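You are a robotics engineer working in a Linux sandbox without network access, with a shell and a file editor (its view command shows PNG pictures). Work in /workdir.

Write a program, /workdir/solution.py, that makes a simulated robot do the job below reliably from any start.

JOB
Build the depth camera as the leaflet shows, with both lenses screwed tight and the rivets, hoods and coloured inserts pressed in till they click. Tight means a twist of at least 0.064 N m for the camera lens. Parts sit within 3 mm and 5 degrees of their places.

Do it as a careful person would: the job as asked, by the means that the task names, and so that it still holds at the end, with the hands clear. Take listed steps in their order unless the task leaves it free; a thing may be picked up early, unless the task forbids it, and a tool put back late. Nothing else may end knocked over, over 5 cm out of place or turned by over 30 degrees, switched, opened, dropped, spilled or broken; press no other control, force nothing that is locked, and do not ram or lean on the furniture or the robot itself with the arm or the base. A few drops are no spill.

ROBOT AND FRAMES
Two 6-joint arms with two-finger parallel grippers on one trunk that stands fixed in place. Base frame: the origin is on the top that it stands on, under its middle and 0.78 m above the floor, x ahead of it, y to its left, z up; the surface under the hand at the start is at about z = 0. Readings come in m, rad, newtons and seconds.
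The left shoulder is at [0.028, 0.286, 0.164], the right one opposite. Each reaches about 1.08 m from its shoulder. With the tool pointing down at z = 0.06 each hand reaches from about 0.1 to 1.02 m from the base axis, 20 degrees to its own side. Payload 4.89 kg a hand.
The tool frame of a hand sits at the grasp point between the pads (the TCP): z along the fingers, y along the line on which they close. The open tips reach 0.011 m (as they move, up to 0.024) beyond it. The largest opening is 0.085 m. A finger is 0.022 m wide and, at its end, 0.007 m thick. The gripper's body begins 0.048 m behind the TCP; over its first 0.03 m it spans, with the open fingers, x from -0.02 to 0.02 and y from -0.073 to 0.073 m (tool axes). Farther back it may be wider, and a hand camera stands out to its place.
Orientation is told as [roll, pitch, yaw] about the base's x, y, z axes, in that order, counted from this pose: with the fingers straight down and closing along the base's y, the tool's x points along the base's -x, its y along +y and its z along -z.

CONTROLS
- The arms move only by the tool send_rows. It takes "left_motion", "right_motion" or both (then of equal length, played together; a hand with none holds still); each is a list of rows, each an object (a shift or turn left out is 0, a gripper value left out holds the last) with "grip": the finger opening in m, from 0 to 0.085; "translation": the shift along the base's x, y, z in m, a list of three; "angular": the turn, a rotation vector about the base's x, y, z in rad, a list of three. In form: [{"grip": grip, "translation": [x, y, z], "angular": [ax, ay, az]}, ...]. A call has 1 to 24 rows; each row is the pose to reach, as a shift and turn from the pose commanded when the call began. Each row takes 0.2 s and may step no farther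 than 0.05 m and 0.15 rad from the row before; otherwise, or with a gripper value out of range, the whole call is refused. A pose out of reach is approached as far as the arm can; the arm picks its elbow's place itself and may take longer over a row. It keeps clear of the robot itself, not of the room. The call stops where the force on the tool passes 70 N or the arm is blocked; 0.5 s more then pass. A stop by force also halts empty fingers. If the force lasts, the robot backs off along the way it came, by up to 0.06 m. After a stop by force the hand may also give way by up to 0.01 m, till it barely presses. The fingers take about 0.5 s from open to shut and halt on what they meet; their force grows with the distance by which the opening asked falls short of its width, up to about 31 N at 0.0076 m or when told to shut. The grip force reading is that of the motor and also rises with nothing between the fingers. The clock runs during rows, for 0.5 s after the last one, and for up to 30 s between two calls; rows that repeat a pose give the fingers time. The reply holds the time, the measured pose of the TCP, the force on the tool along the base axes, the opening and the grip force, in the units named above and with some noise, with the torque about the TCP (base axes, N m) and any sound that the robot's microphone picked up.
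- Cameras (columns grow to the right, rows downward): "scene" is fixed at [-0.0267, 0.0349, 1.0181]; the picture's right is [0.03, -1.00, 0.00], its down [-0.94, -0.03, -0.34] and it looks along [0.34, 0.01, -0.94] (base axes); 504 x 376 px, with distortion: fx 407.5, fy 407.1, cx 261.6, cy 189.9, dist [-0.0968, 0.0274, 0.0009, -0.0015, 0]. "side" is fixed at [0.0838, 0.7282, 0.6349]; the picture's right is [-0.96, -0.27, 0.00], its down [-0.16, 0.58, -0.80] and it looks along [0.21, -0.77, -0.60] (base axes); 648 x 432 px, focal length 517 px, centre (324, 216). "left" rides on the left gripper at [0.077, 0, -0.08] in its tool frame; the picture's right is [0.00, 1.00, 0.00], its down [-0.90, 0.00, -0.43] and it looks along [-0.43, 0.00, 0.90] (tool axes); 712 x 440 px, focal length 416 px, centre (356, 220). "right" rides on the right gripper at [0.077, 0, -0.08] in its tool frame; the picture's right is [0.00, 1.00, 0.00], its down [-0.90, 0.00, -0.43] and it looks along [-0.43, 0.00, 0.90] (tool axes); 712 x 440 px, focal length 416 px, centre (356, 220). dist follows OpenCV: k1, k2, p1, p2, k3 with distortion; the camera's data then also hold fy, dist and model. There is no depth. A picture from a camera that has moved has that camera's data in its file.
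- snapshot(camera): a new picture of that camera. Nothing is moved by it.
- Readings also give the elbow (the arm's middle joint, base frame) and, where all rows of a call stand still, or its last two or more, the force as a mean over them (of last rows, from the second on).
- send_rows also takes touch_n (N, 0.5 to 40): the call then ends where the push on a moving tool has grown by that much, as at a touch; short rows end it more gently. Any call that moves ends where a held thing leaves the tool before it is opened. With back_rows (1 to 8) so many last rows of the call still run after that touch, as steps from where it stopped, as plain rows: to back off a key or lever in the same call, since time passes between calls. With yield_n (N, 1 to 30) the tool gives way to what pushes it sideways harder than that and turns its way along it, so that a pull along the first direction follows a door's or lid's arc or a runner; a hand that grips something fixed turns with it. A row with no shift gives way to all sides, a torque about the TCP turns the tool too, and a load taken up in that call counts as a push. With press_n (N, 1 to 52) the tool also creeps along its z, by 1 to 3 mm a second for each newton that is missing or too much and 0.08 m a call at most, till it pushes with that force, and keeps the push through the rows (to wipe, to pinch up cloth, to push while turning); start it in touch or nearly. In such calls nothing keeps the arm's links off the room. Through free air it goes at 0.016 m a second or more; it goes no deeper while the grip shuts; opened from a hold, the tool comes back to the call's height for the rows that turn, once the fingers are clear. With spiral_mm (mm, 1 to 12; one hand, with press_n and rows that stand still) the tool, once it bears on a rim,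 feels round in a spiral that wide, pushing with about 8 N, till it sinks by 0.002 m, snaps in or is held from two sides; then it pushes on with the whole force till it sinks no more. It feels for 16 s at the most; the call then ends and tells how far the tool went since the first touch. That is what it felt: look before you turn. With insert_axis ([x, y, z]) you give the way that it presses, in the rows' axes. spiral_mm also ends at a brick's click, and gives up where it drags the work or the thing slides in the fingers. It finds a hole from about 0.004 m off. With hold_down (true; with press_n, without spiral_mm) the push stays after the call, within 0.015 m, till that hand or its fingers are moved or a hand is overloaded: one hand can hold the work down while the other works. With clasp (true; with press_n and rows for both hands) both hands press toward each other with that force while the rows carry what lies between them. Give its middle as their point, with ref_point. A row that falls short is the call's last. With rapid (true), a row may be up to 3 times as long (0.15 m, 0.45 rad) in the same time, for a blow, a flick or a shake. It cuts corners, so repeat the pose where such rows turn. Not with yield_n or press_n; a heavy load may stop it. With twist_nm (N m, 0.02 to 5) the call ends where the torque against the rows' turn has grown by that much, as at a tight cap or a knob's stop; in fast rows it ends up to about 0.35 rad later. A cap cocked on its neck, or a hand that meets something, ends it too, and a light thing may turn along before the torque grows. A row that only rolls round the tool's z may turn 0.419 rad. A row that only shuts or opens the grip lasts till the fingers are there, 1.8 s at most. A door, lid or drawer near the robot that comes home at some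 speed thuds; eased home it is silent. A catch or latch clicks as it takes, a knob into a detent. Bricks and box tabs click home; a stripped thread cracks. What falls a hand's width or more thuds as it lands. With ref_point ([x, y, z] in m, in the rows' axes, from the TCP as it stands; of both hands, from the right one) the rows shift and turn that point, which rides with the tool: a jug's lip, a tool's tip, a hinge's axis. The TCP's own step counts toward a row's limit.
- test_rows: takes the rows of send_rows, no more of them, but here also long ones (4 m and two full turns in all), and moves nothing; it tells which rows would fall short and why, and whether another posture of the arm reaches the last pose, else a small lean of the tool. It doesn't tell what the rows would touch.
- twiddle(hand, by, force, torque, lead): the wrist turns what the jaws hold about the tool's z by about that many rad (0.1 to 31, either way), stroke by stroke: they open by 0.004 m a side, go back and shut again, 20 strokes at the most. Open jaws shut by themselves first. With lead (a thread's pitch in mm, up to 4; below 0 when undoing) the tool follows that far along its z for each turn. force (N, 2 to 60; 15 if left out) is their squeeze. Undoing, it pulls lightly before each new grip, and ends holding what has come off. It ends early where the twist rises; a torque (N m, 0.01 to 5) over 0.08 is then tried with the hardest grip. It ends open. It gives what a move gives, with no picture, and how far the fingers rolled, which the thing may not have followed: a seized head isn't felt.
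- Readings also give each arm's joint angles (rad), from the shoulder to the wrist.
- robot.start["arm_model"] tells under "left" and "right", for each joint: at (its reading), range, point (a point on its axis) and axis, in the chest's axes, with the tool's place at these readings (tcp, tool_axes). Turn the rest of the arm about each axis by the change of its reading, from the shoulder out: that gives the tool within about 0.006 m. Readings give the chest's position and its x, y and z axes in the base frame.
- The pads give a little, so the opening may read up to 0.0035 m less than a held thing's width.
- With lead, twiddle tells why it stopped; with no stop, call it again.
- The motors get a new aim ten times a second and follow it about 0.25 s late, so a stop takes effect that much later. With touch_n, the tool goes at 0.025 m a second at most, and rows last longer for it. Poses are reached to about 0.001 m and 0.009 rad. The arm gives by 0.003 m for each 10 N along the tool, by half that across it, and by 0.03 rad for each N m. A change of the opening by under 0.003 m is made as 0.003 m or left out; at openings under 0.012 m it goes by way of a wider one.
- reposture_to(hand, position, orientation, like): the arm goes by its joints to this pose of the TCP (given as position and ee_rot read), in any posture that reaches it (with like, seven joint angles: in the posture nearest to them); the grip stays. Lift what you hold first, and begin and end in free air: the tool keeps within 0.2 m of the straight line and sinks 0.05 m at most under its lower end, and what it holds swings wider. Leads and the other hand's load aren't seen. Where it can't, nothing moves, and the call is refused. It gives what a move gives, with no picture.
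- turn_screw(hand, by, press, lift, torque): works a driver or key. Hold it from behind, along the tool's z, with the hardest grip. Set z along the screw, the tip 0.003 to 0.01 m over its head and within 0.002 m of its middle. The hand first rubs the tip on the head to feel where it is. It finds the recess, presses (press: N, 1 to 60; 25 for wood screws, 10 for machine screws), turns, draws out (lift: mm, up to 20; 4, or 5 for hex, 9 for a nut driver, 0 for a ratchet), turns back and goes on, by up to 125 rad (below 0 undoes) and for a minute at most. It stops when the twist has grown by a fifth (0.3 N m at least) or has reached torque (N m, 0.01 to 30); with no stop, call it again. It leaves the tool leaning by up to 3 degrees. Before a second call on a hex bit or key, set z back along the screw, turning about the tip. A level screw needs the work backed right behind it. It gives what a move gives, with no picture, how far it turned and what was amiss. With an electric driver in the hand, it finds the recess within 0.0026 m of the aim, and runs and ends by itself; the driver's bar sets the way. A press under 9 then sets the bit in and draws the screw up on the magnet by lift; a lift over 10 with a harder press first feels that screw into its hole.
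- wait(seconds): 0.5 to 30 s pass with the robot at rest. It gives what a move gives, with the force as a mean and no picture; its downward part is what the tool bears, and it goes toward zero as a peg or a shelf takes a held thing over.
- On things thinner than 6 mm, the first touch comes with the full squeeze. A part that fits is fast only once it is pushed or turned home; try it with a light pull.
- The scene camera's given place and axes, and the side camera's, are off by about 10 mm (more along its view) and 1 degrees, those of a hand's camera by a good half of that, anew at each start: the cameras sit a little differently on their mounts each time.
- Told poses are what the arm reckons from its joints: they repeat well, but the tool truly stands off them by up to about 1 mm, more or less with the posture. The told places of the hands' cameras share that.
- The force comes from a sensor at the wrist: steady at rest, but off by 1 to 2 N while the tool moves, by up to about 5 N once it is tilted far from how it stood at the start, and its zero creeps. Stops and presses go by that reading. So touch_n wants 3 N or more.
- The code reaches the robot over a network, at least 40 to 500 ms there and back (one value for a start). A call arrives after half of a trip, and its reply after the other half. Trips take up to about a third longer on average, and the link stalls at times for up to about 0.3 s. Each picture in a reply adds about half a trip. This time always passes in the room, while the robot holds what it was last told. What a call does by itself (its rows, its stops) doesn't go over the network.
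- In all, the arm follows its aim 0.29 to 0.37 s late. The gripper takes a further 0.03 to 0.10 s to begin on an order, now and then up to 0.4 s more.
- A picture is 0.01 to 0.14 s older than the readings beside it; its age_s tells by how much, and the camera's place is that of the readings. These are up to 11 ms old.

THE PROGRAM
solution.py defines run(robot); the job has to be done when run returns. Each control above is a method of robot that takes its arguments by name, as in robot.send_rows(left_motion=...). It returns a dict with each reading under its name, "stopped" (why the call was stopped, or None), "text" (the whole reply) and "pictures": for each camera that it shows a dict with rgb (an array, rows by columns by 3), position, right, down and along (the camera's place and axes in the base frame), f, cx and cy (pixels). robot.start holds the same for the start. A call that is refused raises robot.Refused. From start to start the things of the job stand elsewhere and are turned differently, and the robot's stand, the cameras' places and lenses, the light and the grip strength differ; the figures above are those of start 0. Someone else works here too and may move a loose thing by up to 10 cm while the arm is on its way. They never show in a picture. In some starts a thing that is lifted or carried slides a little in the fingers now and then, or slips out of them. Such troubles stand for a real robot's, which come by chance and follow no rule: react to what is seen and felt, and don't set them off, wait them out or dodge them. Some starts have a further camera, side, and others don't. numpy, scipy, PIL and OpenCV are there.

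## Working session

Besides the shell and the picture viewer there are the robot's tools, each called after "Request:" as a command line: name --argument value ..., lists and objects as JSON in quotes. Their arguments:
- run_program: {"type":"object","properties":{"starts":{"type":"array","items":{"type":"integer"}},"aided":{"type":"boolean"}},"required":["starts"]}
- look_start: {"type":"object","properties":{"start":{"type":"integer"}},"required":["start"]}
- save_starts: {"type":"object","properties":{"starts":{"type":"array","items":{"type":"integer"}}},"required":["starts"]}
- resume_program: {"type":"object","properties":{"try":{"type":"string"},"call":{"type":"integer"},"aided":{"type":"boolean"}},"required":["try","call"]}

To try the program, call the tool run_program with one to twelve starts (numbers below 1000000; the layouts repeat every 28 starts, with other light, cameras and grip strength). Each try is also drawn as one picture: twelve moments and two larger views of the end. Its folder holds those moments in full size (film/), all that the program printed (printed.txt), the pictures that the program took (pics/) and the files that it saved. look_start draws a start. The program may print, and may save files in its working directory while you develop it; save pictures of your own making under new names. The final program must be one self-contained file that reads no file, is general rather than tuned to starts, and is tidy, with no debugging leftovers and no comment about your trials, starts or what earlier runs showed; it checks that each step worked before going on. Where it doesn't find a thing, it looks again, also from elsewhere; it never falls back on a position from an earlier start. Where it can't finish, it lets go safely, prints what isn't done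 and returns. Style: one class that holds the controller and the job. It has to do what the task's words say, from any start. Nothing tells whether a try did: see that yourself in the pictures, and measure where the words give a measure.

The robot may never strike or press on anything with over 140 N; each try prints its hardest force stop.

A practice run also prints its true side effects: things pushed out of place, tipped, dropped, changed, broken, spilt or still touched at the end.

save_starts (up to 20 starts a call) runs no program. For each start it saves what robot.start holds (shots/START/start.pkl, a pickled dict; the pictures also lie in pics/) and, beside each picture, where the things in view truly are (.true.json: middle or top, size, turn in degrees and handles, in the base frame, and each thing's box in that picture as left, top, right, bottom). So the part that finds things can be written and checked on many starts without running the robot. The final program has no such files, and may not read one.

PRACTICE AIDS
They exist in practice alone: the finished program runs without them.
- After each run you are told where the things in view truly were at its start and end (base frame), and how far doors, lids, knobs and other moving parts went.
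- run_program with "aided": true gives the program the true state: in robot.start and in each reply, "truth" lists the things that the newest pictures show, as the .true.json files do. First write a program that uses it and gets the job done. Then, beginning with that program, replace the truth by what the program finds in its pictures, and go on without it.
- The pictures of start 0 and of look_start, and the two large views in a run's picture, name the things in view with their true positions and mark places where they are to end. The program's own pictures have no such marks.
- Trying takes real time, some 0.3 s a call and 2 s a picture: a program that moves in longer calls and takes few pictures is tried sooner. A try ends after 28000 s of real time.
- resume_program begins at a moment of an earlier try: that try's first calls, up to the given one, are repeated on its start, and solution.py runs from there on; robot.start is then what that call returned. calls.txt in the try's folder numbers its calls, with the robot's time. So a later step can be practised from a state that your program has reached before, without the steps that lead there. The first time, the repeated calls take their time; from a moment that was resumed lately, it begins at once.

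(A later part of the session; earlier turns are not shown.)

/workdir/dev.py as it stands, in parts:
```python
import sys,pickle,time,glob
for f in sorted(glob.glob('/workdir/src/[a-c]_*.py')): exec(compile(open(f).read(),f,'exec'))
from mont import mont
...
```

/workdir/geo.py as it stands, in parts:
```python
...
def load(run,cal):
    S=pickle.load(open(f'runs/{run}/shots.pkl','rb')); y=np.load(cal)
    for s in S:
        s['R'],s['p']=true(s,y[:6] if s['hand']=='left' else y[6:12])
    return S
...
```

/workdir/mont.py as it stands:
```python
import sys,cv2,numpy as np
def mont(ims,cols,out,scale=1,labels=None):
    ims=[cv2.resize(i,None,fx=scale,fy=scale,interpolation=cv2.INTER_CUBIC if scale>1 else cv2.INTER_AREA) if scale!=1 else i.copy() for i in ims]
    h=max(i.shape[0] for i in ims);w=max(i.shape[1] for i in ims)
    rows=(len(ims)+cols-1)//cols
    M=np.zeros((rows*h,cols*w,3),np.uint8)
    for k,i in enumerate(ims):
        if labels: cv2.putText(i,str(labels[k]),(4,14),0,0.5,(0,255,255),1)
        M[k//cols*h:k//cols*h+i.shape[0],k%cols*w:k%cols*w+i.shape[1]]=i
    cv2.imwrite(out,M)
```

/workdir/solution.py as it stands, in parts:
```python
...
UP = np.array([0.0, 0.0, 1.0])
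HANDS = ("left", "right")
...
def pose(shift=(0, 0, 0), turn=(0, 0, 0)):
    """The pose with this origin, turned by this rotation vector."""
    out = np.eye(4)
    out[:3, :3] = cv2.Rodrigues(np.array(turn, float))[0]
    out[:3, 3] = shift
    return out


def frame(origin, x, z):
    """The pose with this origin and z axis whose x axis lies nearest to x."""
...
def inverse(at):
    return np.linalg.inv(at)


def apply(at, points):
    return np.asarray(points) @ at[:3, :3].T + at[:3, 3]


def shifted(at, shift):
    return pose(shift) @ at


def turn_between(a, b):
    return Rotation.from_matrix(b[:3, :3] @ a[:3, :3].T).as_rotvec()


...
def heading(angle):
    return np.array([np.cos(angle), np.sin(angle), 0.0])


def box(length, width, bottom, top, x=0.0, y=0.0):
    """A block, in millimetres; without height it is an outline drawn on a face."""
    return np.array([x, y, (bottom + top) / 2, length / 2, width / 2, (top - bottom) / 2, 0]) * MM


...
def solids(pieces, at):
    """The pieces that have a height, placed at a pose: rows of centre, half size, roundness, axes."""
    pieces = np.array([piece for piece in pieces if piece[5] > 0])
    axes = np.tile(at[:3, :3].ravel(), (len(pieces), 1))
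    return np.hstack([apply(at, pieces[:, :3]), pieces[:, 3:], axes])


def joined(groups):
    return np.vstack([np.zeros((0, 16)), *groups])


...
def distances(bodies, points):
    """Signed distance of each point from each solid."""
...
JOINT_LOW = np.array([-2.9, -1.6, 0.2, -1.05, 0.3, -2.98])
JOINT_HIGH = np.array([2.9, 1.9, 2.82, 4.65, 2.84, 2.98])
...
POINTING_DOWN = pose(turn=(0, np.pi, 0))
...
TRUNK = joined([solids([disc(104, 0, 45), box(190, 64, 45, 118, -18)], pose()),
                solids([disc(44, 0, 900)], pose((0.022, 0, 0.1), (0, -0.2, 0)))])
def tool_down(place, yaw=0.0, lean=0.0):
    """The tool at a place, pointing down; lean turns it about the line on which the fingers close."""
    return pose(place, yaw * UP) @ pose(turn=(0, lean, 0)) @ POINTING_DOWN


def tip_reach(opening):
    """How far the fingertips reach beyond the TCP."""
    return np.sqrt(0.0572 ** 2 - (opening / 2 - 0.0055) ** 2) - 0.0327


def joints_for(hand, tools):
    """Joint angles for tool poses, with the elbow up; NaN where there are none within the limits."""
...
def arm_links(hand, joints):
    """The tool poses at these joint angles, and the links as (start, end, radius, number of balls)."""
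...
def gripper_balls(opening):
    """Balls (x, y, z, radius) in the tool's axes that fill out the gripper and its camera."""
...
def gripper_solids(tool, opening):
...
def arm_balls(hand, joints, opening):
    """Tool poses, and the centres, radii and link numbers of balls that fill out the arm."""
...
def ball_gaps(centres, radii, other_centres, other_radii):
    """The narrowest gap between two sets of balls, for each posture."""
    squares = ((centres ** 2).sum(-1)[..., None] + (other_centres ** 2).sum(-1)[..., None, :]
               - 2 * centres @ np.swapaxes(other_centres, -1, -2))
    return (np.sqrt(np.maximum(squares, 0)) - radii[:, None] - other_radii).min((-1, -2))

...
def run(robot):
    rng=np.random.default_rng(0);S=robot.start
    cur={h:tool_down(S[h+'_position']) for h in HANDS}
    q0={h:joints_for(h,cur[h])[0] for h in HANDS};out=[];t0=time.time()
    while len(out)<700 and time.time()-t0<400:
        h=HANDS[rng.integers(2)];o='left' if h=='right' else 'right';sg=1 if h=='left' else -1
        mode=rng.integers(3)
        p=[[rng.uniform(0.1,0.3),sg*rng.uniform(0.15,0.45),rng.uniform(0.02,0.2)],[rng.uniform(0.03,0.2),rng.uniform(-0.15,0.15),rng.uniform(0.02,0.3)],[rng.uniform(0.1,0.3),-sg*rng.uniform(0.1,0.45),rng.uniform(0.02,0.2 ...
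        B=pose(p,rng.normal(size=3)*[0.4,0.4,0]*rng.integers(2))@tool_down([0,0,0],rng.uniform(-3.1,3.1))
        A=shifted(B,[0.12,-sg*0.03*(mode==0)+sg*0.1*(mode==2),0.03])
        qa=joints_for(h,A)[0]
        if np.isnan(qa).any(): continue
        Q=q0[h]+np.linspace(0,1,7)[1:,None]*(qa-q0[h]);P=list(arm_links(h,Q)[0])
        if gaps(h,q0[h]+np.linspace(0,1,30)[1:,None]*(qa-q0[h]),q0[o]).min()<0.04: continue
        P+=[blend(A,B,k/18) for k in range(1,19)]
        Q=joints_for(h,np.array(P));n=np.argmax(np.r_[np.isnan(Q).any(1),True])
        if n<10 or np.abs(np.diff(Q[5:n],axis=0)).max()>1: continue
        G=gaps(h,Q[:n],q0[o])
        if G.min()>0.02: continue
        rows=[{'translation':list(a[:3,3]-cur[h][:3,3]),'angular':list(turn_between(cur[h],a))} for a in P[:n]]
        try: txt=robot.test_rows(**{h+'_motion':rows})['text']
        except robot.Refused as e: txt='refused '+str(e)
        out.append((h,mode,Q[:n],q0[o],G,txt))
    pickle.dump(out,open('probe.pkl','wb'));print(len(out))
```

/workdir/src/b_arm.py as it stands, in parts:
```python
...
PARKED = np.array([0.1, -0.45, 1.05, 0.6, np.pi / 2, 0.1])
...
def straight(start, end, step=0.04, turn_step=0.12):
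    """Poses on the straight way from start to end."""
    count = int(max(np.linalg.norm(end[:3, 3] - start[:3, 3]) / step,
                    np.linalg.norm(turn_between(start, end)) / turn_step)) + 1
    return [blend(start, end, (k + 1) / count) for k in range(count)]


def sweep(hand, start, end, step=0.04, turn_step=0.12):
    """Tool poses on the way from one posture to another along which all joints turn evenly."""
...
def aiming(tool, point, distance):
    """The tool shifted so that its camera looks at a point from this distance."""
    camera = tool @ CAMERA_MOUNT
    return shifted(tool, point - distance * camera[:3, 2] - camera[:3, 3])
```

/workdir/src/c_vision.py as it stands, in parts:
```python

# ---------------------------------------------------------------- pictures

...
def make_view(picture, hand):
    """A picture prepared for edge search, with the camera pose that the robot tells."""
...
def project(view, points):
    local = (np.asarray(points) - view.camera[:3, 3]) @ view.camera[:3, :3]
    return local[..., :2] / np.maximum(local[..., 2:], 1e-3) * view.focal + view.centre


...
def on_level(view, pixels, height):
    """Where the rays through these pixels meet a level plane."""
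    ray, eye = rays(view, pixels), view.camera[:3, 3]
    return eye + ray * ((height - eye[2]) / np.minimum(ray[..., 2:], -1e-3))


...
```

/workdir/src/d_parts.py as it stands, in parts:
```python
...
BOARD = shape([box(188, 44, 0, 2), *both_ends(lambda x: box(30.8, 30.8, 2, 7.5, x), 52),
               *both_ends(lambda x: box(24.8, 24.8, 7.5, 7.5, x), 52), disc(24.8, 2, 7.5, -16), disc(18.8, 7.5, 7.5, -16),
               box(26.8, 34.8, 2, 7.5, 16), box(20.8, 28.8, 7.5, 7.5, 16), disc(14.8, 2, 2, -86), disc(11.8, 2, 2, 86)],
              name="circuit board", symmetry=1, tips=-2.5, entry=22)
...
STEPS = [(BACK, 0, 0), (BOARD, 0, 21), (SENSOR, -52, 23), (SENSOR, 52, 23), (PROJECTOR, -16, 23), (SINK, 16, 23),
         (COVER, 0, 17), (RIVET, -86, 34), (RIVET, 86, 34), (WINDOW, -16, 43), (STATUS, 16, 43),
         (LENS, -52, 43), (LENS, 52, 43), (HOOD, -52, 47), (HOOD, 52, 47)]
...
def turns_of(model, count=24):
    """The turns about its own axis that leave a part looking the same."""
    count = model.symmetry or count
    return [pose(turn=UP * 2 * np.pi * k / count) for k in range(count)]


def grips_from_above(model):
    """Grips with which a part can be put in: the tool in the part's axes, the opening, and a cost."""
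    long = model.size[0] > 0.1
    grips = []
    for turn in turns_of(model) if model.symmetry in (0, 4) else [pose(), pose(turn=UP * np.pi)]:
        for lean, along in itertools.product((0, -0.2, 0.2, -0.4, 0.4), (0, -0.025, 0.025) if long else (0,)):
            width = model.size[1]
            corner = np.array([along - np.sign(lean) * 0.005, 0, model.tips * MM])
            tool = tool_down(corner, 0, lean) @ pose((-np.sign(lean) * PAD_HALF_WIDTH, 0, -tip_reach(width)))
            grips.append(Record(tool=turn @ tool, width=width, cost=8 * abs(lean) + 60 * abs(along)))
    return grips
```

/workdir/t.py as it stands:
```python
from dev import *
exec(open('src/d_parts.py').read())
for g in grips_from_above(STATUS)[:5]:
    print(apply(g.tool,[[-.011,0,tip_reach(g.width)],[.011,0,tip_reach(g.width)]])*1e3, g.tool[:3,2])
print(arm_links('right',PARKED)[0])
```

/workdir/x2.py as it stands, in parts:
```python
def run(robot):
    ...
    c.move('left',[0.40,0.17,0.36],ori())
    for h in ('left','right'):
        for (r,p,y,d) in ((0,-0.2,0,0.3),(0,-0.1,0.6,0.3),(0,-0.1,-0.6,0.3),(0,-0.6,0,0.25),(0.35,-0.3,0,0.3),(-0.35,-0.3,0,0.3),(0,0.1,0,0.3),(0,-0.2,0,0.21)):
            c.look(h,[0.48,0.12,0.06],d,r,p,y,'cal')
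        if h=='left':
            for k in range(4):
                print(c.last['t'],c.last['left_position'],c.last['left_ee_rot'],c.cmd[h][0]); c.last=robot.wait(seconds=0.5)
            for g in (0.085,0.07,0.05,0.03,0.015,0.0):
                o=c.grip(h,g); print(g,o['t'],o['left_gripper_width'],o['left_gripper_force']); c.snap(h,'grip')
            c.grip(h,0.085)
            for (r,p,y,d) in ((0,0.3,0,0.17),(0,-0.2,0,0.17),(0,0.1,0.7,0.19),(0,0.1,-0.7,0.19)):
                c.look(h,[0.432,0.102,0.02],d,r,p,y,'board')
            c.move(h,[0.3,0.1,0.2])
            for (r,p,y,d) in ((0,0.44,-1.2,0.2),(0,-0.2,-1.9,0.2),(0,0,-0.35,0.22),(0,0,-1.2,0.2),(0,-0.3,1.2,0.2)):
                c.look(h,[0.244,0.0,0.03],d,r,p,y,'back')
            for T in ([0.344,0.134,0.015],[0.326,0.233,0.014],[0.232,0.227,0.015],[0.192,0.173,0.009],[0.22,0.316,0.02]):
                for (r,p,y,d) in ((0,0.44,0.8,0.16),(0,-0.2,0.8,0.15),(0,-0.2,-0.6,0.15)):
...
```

```bash
cd /workdir && sed -i 's/along - np.sign(lean) \* 0.005/along + np.sign(lean) * 0.005/; s/pose((-np.sign(lean) \* PAD_HALF_WIDTH/pose((np.sign(lean) * PAD_HALF_WIDTH/' src/d_parts.py && python t.py | head -6
cat > src/m_class.py <<'E'


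# ---------------------------------------------------------------- the controller and the job

class Setback(Exception):
    """A move or a step that did not come off."""


def other(hand):
    return HANDS[1 - HANDS.index(hand)]


class CameraBuilder:
    def __init__(self, robot):
        self.robot = robot
        self.reading = robot.start
        self.mount = {hand: np.eye(4) for hand in HANDS}     # true camera pose in the told one
        self.held = {hand: None for hand in HANDS}
        self.parts = []
        self.fixtures = []
        self.mat = None

    # ------------------------------------------------------------ state

    def tool(self, hand):
        turn = Rotation.from_euler("xyz", self.reading[hand + "_ee_rot"]).as_rotvec()
        return pose(self.reading[hand + "_position"], turn) @ POINTING_DOWN

    def joints(self, hand):
        return np.delete(self.reading[hand + "_joint angles"], 2)

    def opening(self, hand):
        return float(np.clip(self.reading[hand + "_gripper_width"], 0, 0.085))

    def obstacles(self, *but):
        """The solids of all that stands on the table, but for these parts and those in the hands."""
        loose = [part for part in self.parts if not any(part is one for one in (*but, *self.held.values()))]
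        return joined(self.fixtures + [solids(part.model.pieces, part.at) for part in loose])

    def hand_balls(self, hand, opening=None):
        """Balls that fill out the gripper and what it holds."""
        balls = gripper_balls(self.opening(hand) if opening is None else opening)
        part = self.held[hand]
        if part is None:
            return balls
        points = apply(part.in_hand, part.model.points[::len(part.model.points) // 60 + 1])
        return np.vstack([balls, np.column_stack([points, np.zeros(len(points))])])

    def room(self, hand, joints, balls, bodies, other_joints=None):
        """For each posture: the gap to the solids and the table; negative where the robot is in its own way."""
        joints = np.reshape(joints, (-1, 6))
        gaps = np.full(len(joints), -1.0)
        valid = np.flatnonzero(((joints > JOINT_LOW) & (joints < JOINT_HIGH)).all(1))
        if not len(valid):
            return gaps
        centres, radii, links = arm_balls(hand, joints[valid], balls)
        other_joints = self.joints(other(hand)) if other_joints is None else other_joints
        other_centres, other_radii, other_links = arm_balls(other(hand), other_joints, self.hand_balls(other(hand)))
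        far, near, moving = links >= 6, links <= 2, links > 1
        arm, other_arm = radii > 0.02, other_radii > 0.02
        own = np.minimum.reduce([
            ball_gaps(centres[:, far], radii[far], centres[:, near], radii[near]) - 0.028,
            ball_gaps(centres[:, arm], radii[arm], other_centres[0], other_radii) - 0.028,
            ball_gaps(centres, radii, other_centres[0, other_arm], other_radii[other_arm]) - 0.028])
        centres, radii = centres[:, moving], radii[moving]
        flat = centres.reshape(-1, 3)
        each = centres[..., 2] - radii
        low = np.flatnonzero(each < 0.33)
        if len(low) and len(bodies):
            each.flat[low] = np.minimum(each.flat[low], distances(bodies, flat[low]).min(1) - radii[low % len(radii)])
        trunk = (distances(TRUNK, flat).min(1).reshape(each.shape) - radii).min(1) - 0.008
        gaps[valid] = np.where(np.minimum(own, trunk) > 0, each.min(1), -1.0)
        return gaps

    # ------------------------------------------------------------ moves

    def send(self, hand, poses, grip=None, **options):
        """Takes the tool through these poses; tells why it stopped on the way, or None."""
        poses = list(poses)
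        while poses:
            start, rows = self.tool(hand), []
            while poses and len(rows) < 24 and (not rows or np.linalg.norm(rows[-1]["angular"]) < 1.9):
                at = poses.pop(0)
                rows.append({"translation": (at[:3, 3] - start[:3, 3]).tolist(), "angular": turn_between(start, at).tolist()})
                if grip is not None:
                    rows[-1]["grip"] = float(np.clip(grip, 0, 0.085))
            self.reading = self.robot.send_rows(**{hand + "_motion": rows}, **options)
            if self.reading["stopped"]:
                return self.reading["stopped"]
            if "out of reach" in self.reading["text"]:
                return "out of reach"
        return None

    def grip(self, hand, opening):
        self.reading = self.robot.send_rows(**{hand + "_motion": [{"grip": float(np.clip(opening, 0, 0.085))}]})

    def glide(self, hand, target, step=0.02, **options):
        return self.send(hand, straight(self.tool(hand), target, step) + [target], **options)

    def route(self, hand, target, margin=0.025):
        """Tool poses that lead to the target clear of everything, or None."""
        start, balls, bodies = self.tool(hand), self.hand_balls(hand), self.obstacles()
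        first, last = self.joints(hand), joints_for(hand, target)[0]
        at_ends = self.room(hand, [first, last], balls, bodies)
        if at_ends[1] < 0:
            return None

        def clear(poses):
            joints = np.vstack([first, joints_for(hand, poses)])
            if np.isnan(joints).any() or np.abs(np.diff(joints, axis=0)).max() > 0.5:
                return False
            joints = (joints[:-1, None] + np.array([1, 2, 3])[:, None] / 3 * np.diff(joints, axis=0)[:, None]).reshape(-1, 6)
            places = arm_links(hand, joints)[0][:, :3, 3]
            away = np.linalg.norm(places[:, None] - [start[:3, 3], target[:3, 3]], axis=2)
            wanted = np.minimum(margin, (np.maximum(at_ends, -0.004) - 0.002 + 0.2 * away).min(1))
            gaps = self.room(hand, joints, balls, bodies)
            return ((gaps > wanted) | ((at_ends[0] == -1) & (away[:, 0] < 0.05))).all()

        def ways():
            if np.linalg.norm(target[:3, 3] - start[:3, 3]) < 0.15 and np.abs(last - first).max() < 1:
                yield straight(start, target, 0.03)
            yield sweep(hand, first, last)
            for rises in sorted(itertools.product((0, 0.04, 0.09, 0.16, 0.28), repeat=2), key=sum)[1:]:
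                up, over = shifted(start, rises[0] * UP), shifted(target, rises[1] * UP)
                ends = joints_for(hand, [up, over])
                if not np.isnan(ends).any():
                    yield straight(start, up) + [up] + sweep(hand, *ends) + [over] + straight(over, target)
            vias = (first + last) / 2 + np.random.default_rng(0).normal(0, 1, (400, 6)) * [0.5, 0.4, 0.5, 0.5, 0.3, 0.6]
            vias = vias[self.room(hand, vias, balls, bodies) > 2 * margin]
            for via in sorted(vias, key=lambda via: np.linalg.norm(via - first) + np.linalg.norm(via - last))[:40]:
                for rise in (0.0, 0.07):
                    up, over = shifted(start, rise * UP), shifted(target, rise * UP)
                    ends = joints_for(hand, [up, over])
                    if not np.isnan(ends).any():
                        there = sweep(hand, ends[0], via)
                        yield straight(start, up) + there + there[-1:] + sweep(hand, via, ends[1]) + straight(over, target)

        return next((poses for poses in ways() if clear(poses)), None)

    def travel(self, hand, target, grip=None):
        poses = self.route(hand, target)
        if poses is None:
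            raise Setback("no clear way for the %s hand" % hand)
        stopped = self.send(hand, poses + [target], grip)
        if stopped:
            raise Setback("the %s hand stopped on its way: %s" % (hand, stopped))

    def park(self, hand):
        if np.abs(self.joints(hand) - PARKED).max() > 0.1:
            self.travel(hand, arm_links(hand, PARKED)[0][0])

    # ------------------------------------------------------------ looking

    def look(self, hand):
        view = make_view(self.robot.snapshot(camera=hand)["pictures"][hand], hand)
        view.camera = view.told @ self.mount[hand]
        view.blockers = joined([gripper_solids(self.tool(one), self.opening(one)) for one in HANDS])
        return view

    def free_poses(self, hand, tools, margin=0.02):
        """Those of the tool poses that the hand can take with this margin."""
        gaps = self.room(hand, joints_for(hand, tools), self.hand_balls(hand), self.obstacles())
        return [tool for tool, gap in zip(tools, gaps) if gap > margin]

    def look_from(self, hand, tools):
        views = []
        for tool in self.free_poses(hand, tools):
            self.travel(hand, tool)
            views.append(self.look(hand))
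        return views

    def calibrate(self, hand, board):
        """Finds how the hand's camera sits on its mount from pictures of the circuit board."""
        middle = apply(board.at, BOARD.middle)
        across = np.arctan2(board.at[1, 0], board.at[0, 0]) + np.pi / 2
        across = (across + np.pi / 2) % np.pi - np.pi / 2
        stances = [(-1.45, 0.2, 0.29), (-0.7, 0.0, 0.24), (0.0, 0.35, 0.21), (0.0, -0.1, 0.18), (0.7, 0.3, 0.26), (1.45, 0.0, 0.29)]
        tools = [aiming(tool_down(middle, across + yaw, lean), middle, far) for yaw, lean, far in stances]
        tools = [shifted(tool, -0.12 * far * tool[:3, 0]) for tool, (_, _, far) in zip(tools, stances)]
        views = self.look_from(hand, tools)
        found = mount_from_board(views)
        self.mount[hand] = inverse(views[0].told) @ views[0].camera
        board.at = found.at
        return views, found
E
cat > src/e_find.py <<'E'


# ---------------------------------------------------------------- finding things

def green_patch(view):
    """Middle and heading of the largest green patch, taken to lie at the height of the circuit board."""
    red, green, blue = np.moveaxis(view.tone, 2, 0)
    mask = ((green - red > 0.25) & (green - blue > 0.05)).astype(np.uint8)
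    contours = cv2.findContours(cv2.morphologyEx(mask, cv2.MORPH_CLOSE, np.ones((7, 7))), cv2.RETR_EXTERNAL,
                                cv2.CHAIN_APPROX_NONE)[0]
    rim = on_level(view, max(contours, key=cv2.contourArea)[:, 0], 0.016)
    middle, size, degrees = cv2.minAreaRect(rim[:, :2].astype(np.float32))
    return np.array([*middle, 0.016]), np.radians(degrees + 90 * (size[0] < size[1]))


def mount_from_board(views):
    """Corrects the camera of these views, which all show the whole circuit board, and finds the board."""
    for _ in range(2):
        middles, headings = zip(*map(green_patch, views))
        rows, gaps = [], []
        for view, middle in zip(views, middles):
            ray = middle - view.camera[:3, 3]
            slide = (np.eye(3) - np.outer(ray / ray[2], UP))[:2]
            rows.append(np.hstack([-slide @ view.camera[:3, :3], np.eye(2)]))
            gaps.append(middle[:2])
        rows, gaps = np.vstack(rows + [0.05 * np.eye(3, 5)]), np.concatenate(gaps + [np.zeros(3)])
        solution = np.linalg.lstsq(rows, gaps, rcond=None)[0]
        for view in views:
            view.camera = view.camera @ pose(solution[:3])
    yaw = np.angle(np.exp(2j * np.array(headings)).sum()) / 2
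    guesses = [pose((*solution[3:], 0.014), (yaw + half) * UP) for half in (0, np.pi)]
    best = max((fit(BOARD, at, views, (4, 3)) for at in guesses), key=lambda found: found.share)
    return fit(BOARD, best.at, views, (4, 3, 2, 1.5, 1, 1), remount=True)
E
cat > build.py <<'E'
import glob,sys
src=''.join(open(f).read() for f in sorted(glob.glob('/workdir/src/[a-y]_*.py')))
if len(sys.argv)>1: src+='\n\n'+''.join(open('/workdir/'+f).read()+'\n' for f in sys.argv[1:])
else: src+=open('/workdir/src/z_run.py').read()
open('/workdir/solution.py','w').write(src);compile(src,'s','exec');print(len(src.splitlines()),'lines')
E
sed -i "s#src/\[a-c\]_#src/[a-y]_#" dev.py
cat > xbase.py <<'E'
import pickle,time,os
np.set_printoptions(precision=2,suppress=True,linewidth=200)
MODELS={m.name:m for m,_,_ in STEPS}
def rest(name,c,yaw,zaxis=UP):
    m=MODELS[name];at=frame(np.array(c,float),heading(np.radians(yaw)) if abs(zaxis[2])>0.5 else UP,np.array(zaxis,float))
    return Record(model=m,at=at@pose(-m.middle),placed=False)
def show(at): return '%s z%s yaw%.1f'%(at[:3,3]*1e3,np.round(at[:3,2],3).tolist(),np.degrees(np.arctan2(at[1,0],at[0,0])))
class Counter:
    def __init__(s,r,n=0): s.r=r;s.n=n;s.start=r.start;s.Refused=r.Refused
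    def __getattr__(s,k):
        def f(*a,**kw):
            s.n+=1;return getattr(s.r,k)(*a,**kw)
        return f
class Dev(CameraBuilder):
    shots=[]
    def look(s,hand):
        v=super().look(hand);s.shots.append(dict(hand=hand,rgb=v.rgb,told=v.told,camera=v.camera,blockers=v.blockers,tool=s.tool(hand),n=s.robot.n));return v
    def save(s):
        pickle.dump(s.shots,open('views.pkl','wb'))
    def checkpoint(s,tag):
        d={k:v for k,v in vars(s).items() if k not in('robot','reading')}
        pickle.dump((s.robot.n,d),open('state_%s.pkl'%tag,'wb'));s.save();print('checkpoint',tag,'call',s.robot.n,'t',s.reading['t'])
    def restore(s,path):
        s.robot.n,d=pickle.load(open('/workdir/runs/'+path,'rb'));vars(s).update(d)
        for p in s.parts: p.model=MODELS[p.model.name]
    def part(s,name,k=0): return [p for p in s.parts if p.model.name==name][k]
    def start0(s):
        s.mat=pose((0.342,-0.018,0),(0,0,-np.pi/2))
        s.fixtures=[solids([box(660,260,0,6)],s.mat),solids([box(120,24,0,13)],pose((0.257,-0.2636,0.006),(0,0,np.pi/2))),
          solids([box(10,420,0,306,5)],pose((0.478,0.2,0),(0,np.radians(30),0))),solids([box(300,600,0,110,700,-320)],pose())]
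        D=-UP
        s.parts=[rest('camera back',[0.244,0.001,0.026],-20),rest('circuit board',[0.432,0.102,0.018],-90),rest('image sensor',[0.344,0.134,0.015],-56),rest('image sensor',[0.439,0.32,0.013],7),
         rest('dot projector',[0.192,0.173,0.009],0,[1,0,0]),rest('heat sink',[0.232,0.227,0.015],136),rest('camera cover',[0.476,-0.187,0.023],88),
         rest('push rivet',[0.373,-0.236,0.019],0,D),rest('push rivet',[0.423,-0.229,0.019],0,D),rest('projector window',[0.326,0.233,0.014],0),rest('status lens',[0.199,-0.183,0.006],0,-heading(0.3)),
         rest('camera lens',[0.287,-0.183,0.021],0),rest('camera lens',[0.464,-0.345,0.021],0),rest('lens hood',[0.22,0.316,0.021],0),rest('lens hood',[0.216,-0.31,0.023],0)]
E
cat > x5.py <<'E'
def run(robot):
    b=Dev(Counter(robot));b.start0()
    try:
        for h in HANDS: b.glide(h,shifted(b.tool(h),[0,0,0.36-b.tool(h)[2,3]]),0.04)
        for h in HANDS:
            b.park(other(h));t=time.time()
            views,f=b.calibrate(h,b.part('circuit board'))
            print(h,len(views),'share %.2f'%f.share,show(f.at),'mount',b.mount[h][:3,3]*1e3,turn_between(np.eye(4),b.mount[h])*1e3,time.time()-t)
        b.checkpoint('cal')
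        # how near may the hands come?
        P=np.array([0.42,0,0.16])
        A=pose(P,(np.pi/4,0,0))@tool_down([0,0,0],np.pi/2)
        b.travel('right',A,0.013)
        for op in (0.013,0.03):
          b.grip('left',op)
          B0=pose(P,(-np.pi/4,0,0))@tool_down([0,0,0],0)
          B0=shifted(B0,A[:3,2]*0.015)
          b.travel('left',B0@pose((0,0,-0.12)))
          cur=b.tool('left')
          ds=np.linspace(0.08,0.01,24)
          rows=[{'translation':list((B0@pose((0,0,-d)))[:3,3]-cur[:3,3])} for d in ds]
          print(op,'touch at',0.011+tip_reach(op),b.robot.test_rows(left_motion=rows)['text'][:300],ds[[12,15,18]])
        b.look('left');b.look('right')
    finally: b.save()
E
python build.py xbase.py x5.py; python -c "
import numpy as np;y=np.load('cal_004b.npy');print(y[:12]*1e3)"
```

```text
[[ 11.    0.    6.5]
 [-11.    0.    6.5]] [ 0.  0. -1.]
[[16.561  0.    10.871]
 [-5.     0.     6.5  ]] [ 0.199  0.    -0.98 ]
[[  5.      0.      6.5  ]
 [-16.561   0.     10.871]] [-0.199  0.    -0.98 ]
777 lines
[ 0.4573462   7.79079826  1.4994106  -1.012793   -0.0887539  12.58211721
  5.35268468  0.76500165  1.18660905  4.5857674   3.11619078 -4.6126835 ]
```

Request:
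run_program --starts '[0]' --aided true

```text
start 0: the program ran to its end; ended at 49 s after 33 calls; force stops 0; side effects: none; picture: runs/007_start0/film.png
truly, at the start (base frame, m): camera back middle [0.244, 0.001, 0.026], turned -20.0 degrees; circuit board middle [0.432, 0.102, 0.018], turned -90.0 degrees; image sensor middle [0.439, 0.32, 0.013], turned 7.0 degrees; image sensor middle [0.344, 0.134, 0.015], turned -56.0 degrees; dot projector middle [0.192, 0.173, 0.009], turned -90.0 degrees; heat sink middle [0.232, 0.227, 0.015], turned 136.0 degrees; camera cover middle [0.476, -0.187, 0.023], turned 88.0 degrees; push rivet middle [0.423, -0.229, 0.019], turned -28.0 degrees; camera lens middle [0.287, -0.183, 0.021], turned -105.0 degrees; lens hood middle [0.22, 0.316, 0.021], turned -153.0 degrees; push rivet middle [0.373, -0.236, 0.019], turned -25.0 degrees; camera lens middle [0.464, -0.345, 0.021], turned 53.0 degrees; lens hood middle [0.216, -0.31, 0.023], turned -29.0 degrees; projector window middle [0.326, 0.233, 0.014], turned 38.0 degrees; status lens middle [0.199, -0.183, 0.006], turned 121.0 degrees; letter r middle [0.641, -0.304, 0.072], turned -101.0 degrees
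truly, at the end (base frame, m): camera back middle [0.244, 0.001, 0.026], turned -20.0 degrees; circuit board middle [0.432, 0.102, 0.018], turned -90.0 degrees; image sensor middle [0.439, 0.32, 0.013], turned 7.0 degrees; image sensor middle [0.344, 0.134, 0.015], turned -56.0 degrees; dot projector middle [0.192, 0.173, 0.009], turned -90.0 degrees; heat sink middle [0.232, 0.227, 0.015], turned 136.0 degrees; camera cover middle [0.476, -0.187, 0.023], turned 88.0 degrees; push rivet middle [0.423, -0.229, 0.019], turned -28.0 degrees; camera lens middle [0.287, -0.183, 0.021], turned -105.0 degrees; lens hood middle [0.22, 0.316, 0.021], turned -153.0 degrees; push rivet middle [0.373, -0.236, 0.019], turned -25.0 degrees; camera lens middle [0.464, -0.345, 0.021], turned 53.0 degrees; lens hood middle [0.216, -0.31, 0.023], turned -29.0 degrees; projector window middle [0.326, 0.233, 0.014], turned 38.0 degrees; status lens middle [0.199, -0.183, 0.006], turned 121.0 degrees; camera kit board middle [0.342, -0.018, 0.01], turned -90.0 degrees
left 5 share 0.11 [431.27 102.14  13.71] z[0.035, 0.018, 0.999] yaw90.0 mount [ -0.8  -32.38 258.84] [ 8.66 -0.07 -0.09] 13.587852954864502
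right 5 share 0.16 [431.06 101.66  13.99] z[-0.05, -0.007, 0.999] yaw89.5 mount [ -0.75 -32.15 260.94] [-5.7  -1.99 -0.61] 14.505888223648071
checkpoint cal call 24 t 38.4
0.013 touch at 0.035491258073240536 every row is in reach [0.04 0.03 0.03]
0.03 touch at 0.034705584829873015 every row is in reach [0.04 0.03 0.03]
```

```bash
cd /workdir && cat >> dev.py <<'E'
exec(open('/workdir/xbase.py').read())
np.set_printoptions(precision=2,suppress=True,linewidth=200)
def views_of(run,told=False):
    import glob
    V=[]
    for s in pickle.load(open(glob.glob(f'/workdir/runs/{run}*/views.pkl')[0],'rb')):
        t=s['told'];v=make_view(dict(rgb=s['rgb'],position=t[:3,3],right=t[:3,0],along=t[:3,2],f=416.,cx=356.,cy=220.),s['hand'])
        v.camera=t if told else s['camera'];v.blockers=s['blockers'];v.tool=s['tool'];v.n=s['n'];v.extra=s;V.append(v)
    return V
def bgr(v,g=0.75): return ((v.rgb[...,::-1]/255.)**g*255).astype('u1')
E
python - <<'E'
p='/workdir/src/e_find.py';s=open(p).read()
s=s.replace('''"""Middle and heading of the largest green patch, taken to lie at the height of the circuit board."""''','''"""Middle, heading and length of the largest green patch, taken to lie at the height of the circuit board."""''')
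s=s.replace("np.radians(degrees + 90 * (size[0] < size[1]))","np.radians(degrees + 90 * (size[0] < size[1])), max(size)")
s=s.replace('''        middles, headings = zip(*map(green_patch, views))
        rows, gaps = [], []
        for view, middle in zip(views, middles):''','''        middles, headings, lengths = zip(*map(green_patch, views))
        rows, gaps = [], []
        for view, middle, length in zip(views, middles, lengths):''')
s=s.replace('''            rows.append(np.hstack([-slide @ view.camera[:3, :3], np.eye(2)]))
            gaps.append(middle[:2])
''','''            rows += [np.hstack([-slide @ view.camera[:3, :3], np.eye(2)]), [[*view.camera[2, :3], 0, 0]]]
            gaps += [middle[:2], [np.clip(-ray[2] * (BOARD.size[0] / length - 1), -0.03, 0.03)]]
''')
open(p,'w').write(s)
E
cat > t.py <<'E'
from dev import *
V=views_of('007',True);ims=[]
for h in HANDS:
    vs=[v for v in V[:10] if v.hand==h];t=time.time();print([green_patch(v)[2] for v in vs])
    f=mount_from_board(vs);m=inverse(vs[0].told)@vs[0].camera
    print(h,f.share,show(f.at),m[:3,3]*1e3,turn_between(np.eye(4),m)*1e3,time.time()-t)
    for v in vs: r=fit(BOARD,f.at,[v],(1.5,1));print('   ',round(r.share,2),show(r.at))
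mont([bgr(v) for v in V],4,'view/a.png',0.55)
E
python t.py
```

```text
[0.054818034172058105, 0.19912073016166687, 0.20294366776943207, 0.05180545523762703, 0.13595129549503326]
left 0.2520193209958067 [422.25  81.75  -3.56] z[-0.203, 0.106, 0.974] yaw82.1 [  0.96 -27.3   -9.84] [-39.99  -2.51 104.92] 0.6618306636810303
    0.28 [422.66  80.52  -5.87] z[-0.276, 0.177, 0.945] yaw81.8
    0.35 [421.54  80.38  -1.59] z[-0.099, 0.062, 0.993] yaw83.2
    0.19 [421.74  82.15  -1.5 ] z[-0.289, 0.155, 0.945] yaw81.0
    0.34 [421.62  82.2   -3.36] z[-0.231, 0.126, 0.965] yaw81.8
    0.28 [422.52  79.05   5.55] z[-0.31, 0.152, 0.938] yaw82.3
[0.05073738098144531, 0.18411646783351898, 0.1824248731136322, 0.04244987666606903, 0.07596322149038315]
right 0.0 [427.28  68.94  14.  ] z[0.0, 0.0, 1.0] yaw-89.9 [  1.65  -3.85 -28.2 ] [-0. -0.  0.] 0.12971162796020508
    0.0 [427.28  68.94  14.  ] z[0.0, 0.0, 1.0] yaw-89.9
    0.0 [427.28  68.94  14.  ] z[0.0, 0.0, 1.0] yaw-89.9
    0.0 [427.28  68.94  14.  ] z[0.0, 0.0, 1.0] yaw-89.9
    0.0 [427.28  68.94  14.  ] z[0.0, 0.0, 1.0] yaw-89.9
    0.0 [427.28  68.94  14.  ] z[0.0, 0.0, 1.0] yaw-89.9
```

View /workdir/view/a.png

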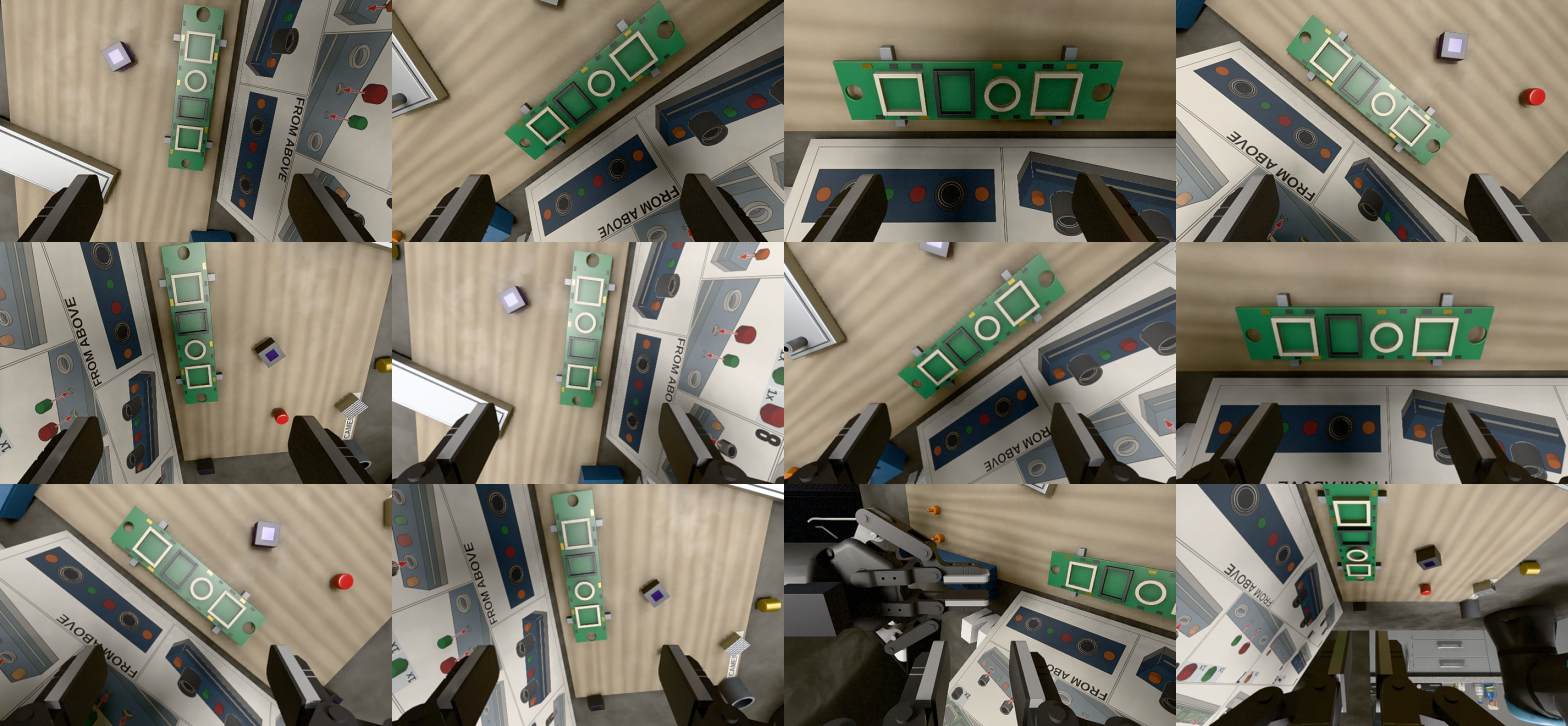

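```bash
cd /workdir && python - <<'E'
p='/workdir/src/e_find.py';s=open(p).read()
i=s.index("def green_patch");j=s.index("def mount_from_board")
s=s[:i]+'''def green_patch(view, near):
    """Middle, heading and length of the green patch that the circuit board makes near this pose."""
    red, green, blue = np.moveaxis(view.tone, 2, 0)
    mask = ((green - red > 0.06) & (green - blue > 0.02)).astype(np.uint8)
    area = np.zeros_like(mask)
    corners = apply(near, [[x, y, 0] for x, y in ((-0.12, -0.045), (0.12, -0.045), (0.12, 0.045), (-0.12, 0.045))])
    cv2.fillConvexPoly(area, project(view, corners).astype(np.int32), 1)
    mask = cv2.morphologyEx(cv2.morphologyEx(mask * area, cv2.MORPH_OPEN, np.ones((3, 3))), cv2.MORPH_CLOSE, np.ones((9, 9)))
    contours = cv2.findContours(mask, cv2.RETR_EXTERNAL, cv2.CHAIN_APPROX_NONE)[0]
    if not contours:
        return near[:3, 3], 0.0, 0.0
    rim = on_level(view, max(contours, key=cv2.contourArea)[:, 0], near[2, 3] + 0.002)
    middle, size, degrees = cv2.minAreaRect(rim[:, :2].astype(np.float32))
    return np.array([*middle, rim[0, 2]]), np.radians(degrees + 90 * (size[0] < size[1])), max(size)


def mount_from_board(views, near):
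    """Corrects the camera of these views of the circuit board and finds the board."""
    for _ in range(2):
        rows, gaps, turns = [0.05 * np.eye(5)], [0.05 * np.array([0, 0, 0, *near[:2, 3]])], 0
        for view in views:
            middle, yaw, length = green_patch(view, near)
            if abs(length / BOARD.size[0] - 1) < 0.13:
                ray = middle - view.camera[:3, 3]
                slide = (np.eye(3) - np.outer(ray / ray[2], UP))[:2]
                rows += [np.hstack([-slide @ view.camera[:3, :3], np.eye(2)]), [[*view.camera[2, :3], 0, 0]]]
                gaps += [middle[:2], [-ray[2] * (BOARD.size[0] / length - 1)]]
                turns += np.exp(2j * yaw)
        solution = np.linalg.lstsq(np.vstack(rows), np.concatenate(gaps), rcond=None)[0]
        for view in views:
            view.camera = view.camera @ pose(solution[:3])
    guesses = [pose((*solution[3:], near[2, 3]), (np.angle(turns) / 2 + half) * UP) for half in (0, np.pi)]
    found = [fit(BOARD, at, views, (3, 2), slack=LEVEL) for at in guesses]
    return fit(BOARD, max(found, key=lambda one: one.share).at, views, (3, 3, 2, 1.5, 1, 1), remount=True)
'''
open(p,'w').write(s)
p='/workdir/src/m_class.py';s=open(p).read()
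s=s.replace("mount_from_board(views)","mount_from_board(views, board.at)")
open(p,'w').write(s)
E
cat > t.py <<'E'
from dev import *
V=views_of('007',True);ims=[]
near=rest('circuit board',[0.437,0.108,0.018],-92).at
for h in HANDS:
    vs=[v for v in V[:10] if v.hand==h];t=time.time();print([round(green_patch(v,near)[2],4) for v in vs])
    f=mount_from_board(vs,near);m=inverse(vs[0].told)@vs[0].camera
    print(h,f.share,show(f.at),m[:3,3]*1e3,turn_between(np.eye(4),m)*1e3,time.time()-t)
    for v in vs: r=fit(BOARD,f.at,[v],(1.5,1));print('   ',round(r.share,2),show(r.at))
E
python t.py
```

```text
[0.1977, 0.2005, 0.2031, 0.1989, 0.1997]
left 0.8416874715460065 [432.02 102.45  14.79] z[0.006, 0.003, 1.0] yaw-89.8 [-0.82 -0.79 11.81] [-1.19  8.14 -3.56] 0.7468099594116211
    0.85 [432.  102.4  14.8] z[0.005, 0.005, 1.0] yaw-89.8
    0.85 [431.96 102.48  14.82] z[0.004, 0.002, 1.0] yaw-89.8
    0.89 [432.07 102.45  14.73] z[0.005, 0.003, 1.0] yaw-89.7
    0.81 [432.09 102.48  14.85] z[-0.002, 0.004, 1.0] yaw-89.8
    0.83 [432.19 102.57  14.17] z[0.001, -0.008, 1.0] yaw-89.6
[0.1854, 0.1848, 0.1828, 0.1849, 0.1858]
right 0.8230124375699083 [431.73 101.49  14.4 ] z[0.01, 0.002, 1.0] yaw-89.9 [ 5.08  3.22 -5.15] [ 6.88 -0.72 -0.57] 0.7484302520751953
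    0.83 [431.79 101.53  14.16] z[-0.009, 0.0, 1.0] yaw-90.0
    0.83 [431.74 101.44  14.51] z[0.016, 0.0, 1.0] yaw-90.0
    0.85 [431.66 101.49  14.46] z[0.013, 0.002, 1.0] yaw-89.9
    0.81 [431.82 101.49  14.39] z[-0.011, 0.005, 1.0] yaw-89.9
    0.81 [431.84 101.6   13.99] z[-0.007, -0.001, 1.0] yaw-89.8
```

```bash
cd /workdir && python - <<'E'
p='/workdir/src/m_class.py';s=open(p).read()
i=s.index("        stances = [");j=s.index("        views = self.look_from(hand, tools)")
s=s[:i]+'''        stances = [(-1.45, 0.0, 0.28, 0.1), (-1.45, 0.3, 0.3, -0.1), (-0.6, 0.0, 0.24, 0.0), (0.0, 0.45, 0.22, 0.0),
                   (0.0, -0.15, 0.22, 0.0), (1.45, 0.3, 0.3, 0.1), (1.45, 0.0, 0.28, -0.1)]
        tools = [aiming(tool_down(middle, across + yaw, lean), middle, far) @ pose((-0.1 * far, aside, 0))
                 for yaw, lean, far, aside in stances]
'''+s[j:]
s+='''
    def measure(self, hand, part, tool, slack=FREE):
        """Looks at a part from beside and along the way that this tool pose takes to it."""
        middle = apply(part.at, part.model.middle)
        far = max(0.16, 2.5 * part.model.radius)
        last = aiming(tool, middle, far)
        wide = [last @ pose((0, side * 0.055, -0.015)) for side in (-1, 1)]
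        views = self.look_from(hand, wide + [last])
        found = fit(part.model, part.at, views, (6, 4, 2, 1, 1), self.obstacles(part), slack)
        return views, found

    # ------------------------------------------------------------ handling

    def reachable(self, hand, tools, width, opening, bodies, back_off=0.05):
        """For each tool pose: how much room the hand has to come in with this opening and close to this width."""
        tools = np.array(tools)
        gaps = self.room(hand, joints_for(hand, tools), gripper_balls(width), bodies, PARKED)
        for depth in (0, back_off / 2, back_off):
            free = np.flatnonzero(gaps > 0)
            joints = joints_for(hand, tools[free] @ pose((0, 0, -depth)))
            gaps[free] = np.minimum(gaps[free], self.room(hand, joints, gripper_balls(opening), bodies, PARKED))
        return gaps

    def take(self, hand, part, grip, opening):
        """Closes the fingers on a part and lifts it."""
        target = part.at @ grip.tool
        self.travel(hand, target @ pose((0, 0, -0.045)), opening)
        self.glide(hand, target @ pose((0, 0, -0.012)), 0.012, touch_n=8)
        stopped = self.glide(hand, target, 0.004, touch_n=6)
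        self.grip(hand, 0)
        part.in_hand = inverse(self.tool(hand)) @ part.at
        self.held[hand] = part
        print("took", part.model.name, stopped, self.opening(hand), self.reading[hand + "_force"], show(inverse(target) @ self.tool(hand)))
        self.glide(hand, shifted(self.tool(hand), 0.04 * UP), 0.012)

    def release(self, hand, opening):
        part = self.held[hand]
        part.at = self.tool(hand) @ part.in_hand
        self.grip(hand, opening)
        self.held[hand] = None
'''
open(p,'w').write(s)
E
cat >> xbase.py <<'E'
    def best_grip(s,hand,part,seat=None,grips=None,extra=0.016):
        G=grips or grips_from_above(part.model);T=[part.at@g.tool for g in G]
        gaps=s.reachable(hand,T,G[0].width,min(G[0].width+extra,.085),s.obstacles(part));Q=joints_for(hand,T)
        order=sorted([k for k in range(len(G)) if gaps[k]>0.0008],key=lambda k:G[k].cost+0.3*abs(Q[k,5]-Q[k,0])-40*min(gaps[k],.01))
        for k in order:
            if seat is None: return G[k],None
            S=[seat@t for t in turns_of(part.model)];TS=[x@G[k].tool for x in S]
            g2=s.reachable(hand,TS,G[0].width,G[0].width+0.008,s.obstacles(part,*[p for p in s.parts if p.placed and p.model in(BACK,BOARD)]));Q2=joints_for(hand,TS)
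            ok=[j for j in range(len(S)) if g2[j]>0.001]
            if ok: return G[k],S[min(ok,key=lambda j:0.3*abs(Q2[j,5]-Q2[j,0])+3*abs(TS[j][:3,1]@seat[:3,0]))]
        return None,None
    def fetch(s,hand,part,seat=None,grips=None):
        g,_=s.best_grip(hand,part,seat,grips);op=min(g.width+0.016,.085)
        s.grip(hand,0.085 if g.width>0.04 else op)
        views,f=s.measure(hand,part,part.at@g.tool);print(part.model.name,len(views),'share %.2f'%f.share,show(f.at));part.at=f.at
        g,st=s.best_grip(hand,part,seat,grips);s.take(hand,part,g,op);return g,st
    def inhand(s,hand,view,slack=(0.0003,0.002,0.0002,0.01,0.01,0.01)):
        part=s.held[hand];T=s.tool(hand)
        f=fit(part.model,T@part.in_hand,[view],(3,2,1,1),None,slack)
        new=inverse(T)@f.at;print('  in hand share %.2f'%f.share,'shift',(apply(new,part.model.middle)-apply(part.in_hand,part.model.middle))*1e3,'turn',turn_between(part.in_hand,new)*1e3,'mid',apply(new,part.model.middle)*1e3);part.in_hand=new
    def state(s,hand,seat,tag=''):
        p=s.held[hand];R=s.reading
        print('  ',tag,(inverse(seat)@s.tool(hand)@p.in_hand)[:3,3]*1e3 if p else s.tool(hand)[:3,3]*1e3,'F',np.array(R[hand+'_force']),'M',np.array(R[hand+'_moment'])*100,R['stopped'],s.sound())
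    def sound(s):
        return {k:v for k,v in s.reading.items() if 'sound' in k or 'hear' in k} or ''
E
cat > x5.py <<'E'
def run(robot):
    b=Dev(Counter(robot));b.start0()
    try:
        for h in HANDS: b.glide(h,shifted(b.tool(h),[0,0,0.36-b.tool(h)[2,3]]),0.04)
        for h in HANDS:
            b.park(other(h));t=time.time()
            views,f=b.calibrate(h,b.part('circuit board'))
            print(h,len(views),'share %.2f'%f.share,show(f.at),'mount',b.mount[h][:3,3]*1e3,turn_between(np.eye(4),b.mount[h])*1e3,time.time()-t)
        h='right';back=b.part('camera back')
        # touch the mat with shut fingers
        for op in (0.0,0.05):
            T=tool_down([0.38,-0.06,0.006+tip_reach(op)]);b.travel(h,shifted(T,0.02*UP),op);b.glide(h,shifted(T,0.004*UP))
            print(b.glide(h,shifted(T,-0.004*UP),0.0005,touch_n=3),b.opening(h),'tips',b.tool(h)[2,3]-tip_reach(b.opening(h)),b.reading[h+'_force'])
            b.glide(h,shifted(T,0.04*UP))
        seat=pose((0.335,-0.03,0.006),(0,0,-np.pi/2))
        g,st=b.fetch(h,back,seat)
        b.inhand(h,b.look(h),(0.002,0.002,0.001,0.03,0.03,0.03))
        T=seat@inverse(back.in_hand);b.travel(h,shifted(T,0.03*UP));b.glide(h,shifted(T,0.005*UP))
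        b.glide(h,shifted(T,-0.003*UP),0.001,touch_n=4);b.state(h,seat,'down');print(b.reading['text'])
        b.release(h,0.085);b.glide(h,shifted(T,0.06*UP));back.at=seat;back.placed=True
        mid=apply(seat,BACK.middle)
        b.look_from(h,[aiming(tool_down(mid,yaw,lean),mid+off*seat[:3,0],far) for yaw,lean,far,off in [(0,0,.18,0),(0,-0.3,.18,0),(0,0.45,.2,0),(0.7,0,.17,-.06),(1.57,0,.16,-.07),(-1.57,0,.16,.07),(-0.7,0,.17,.06),(-2.0,0,.17,.0)]])
        b.checkpoint('back')
    finally: b.save()
E
python build.py xbase.py x5.py
```

```text
848 lines
```

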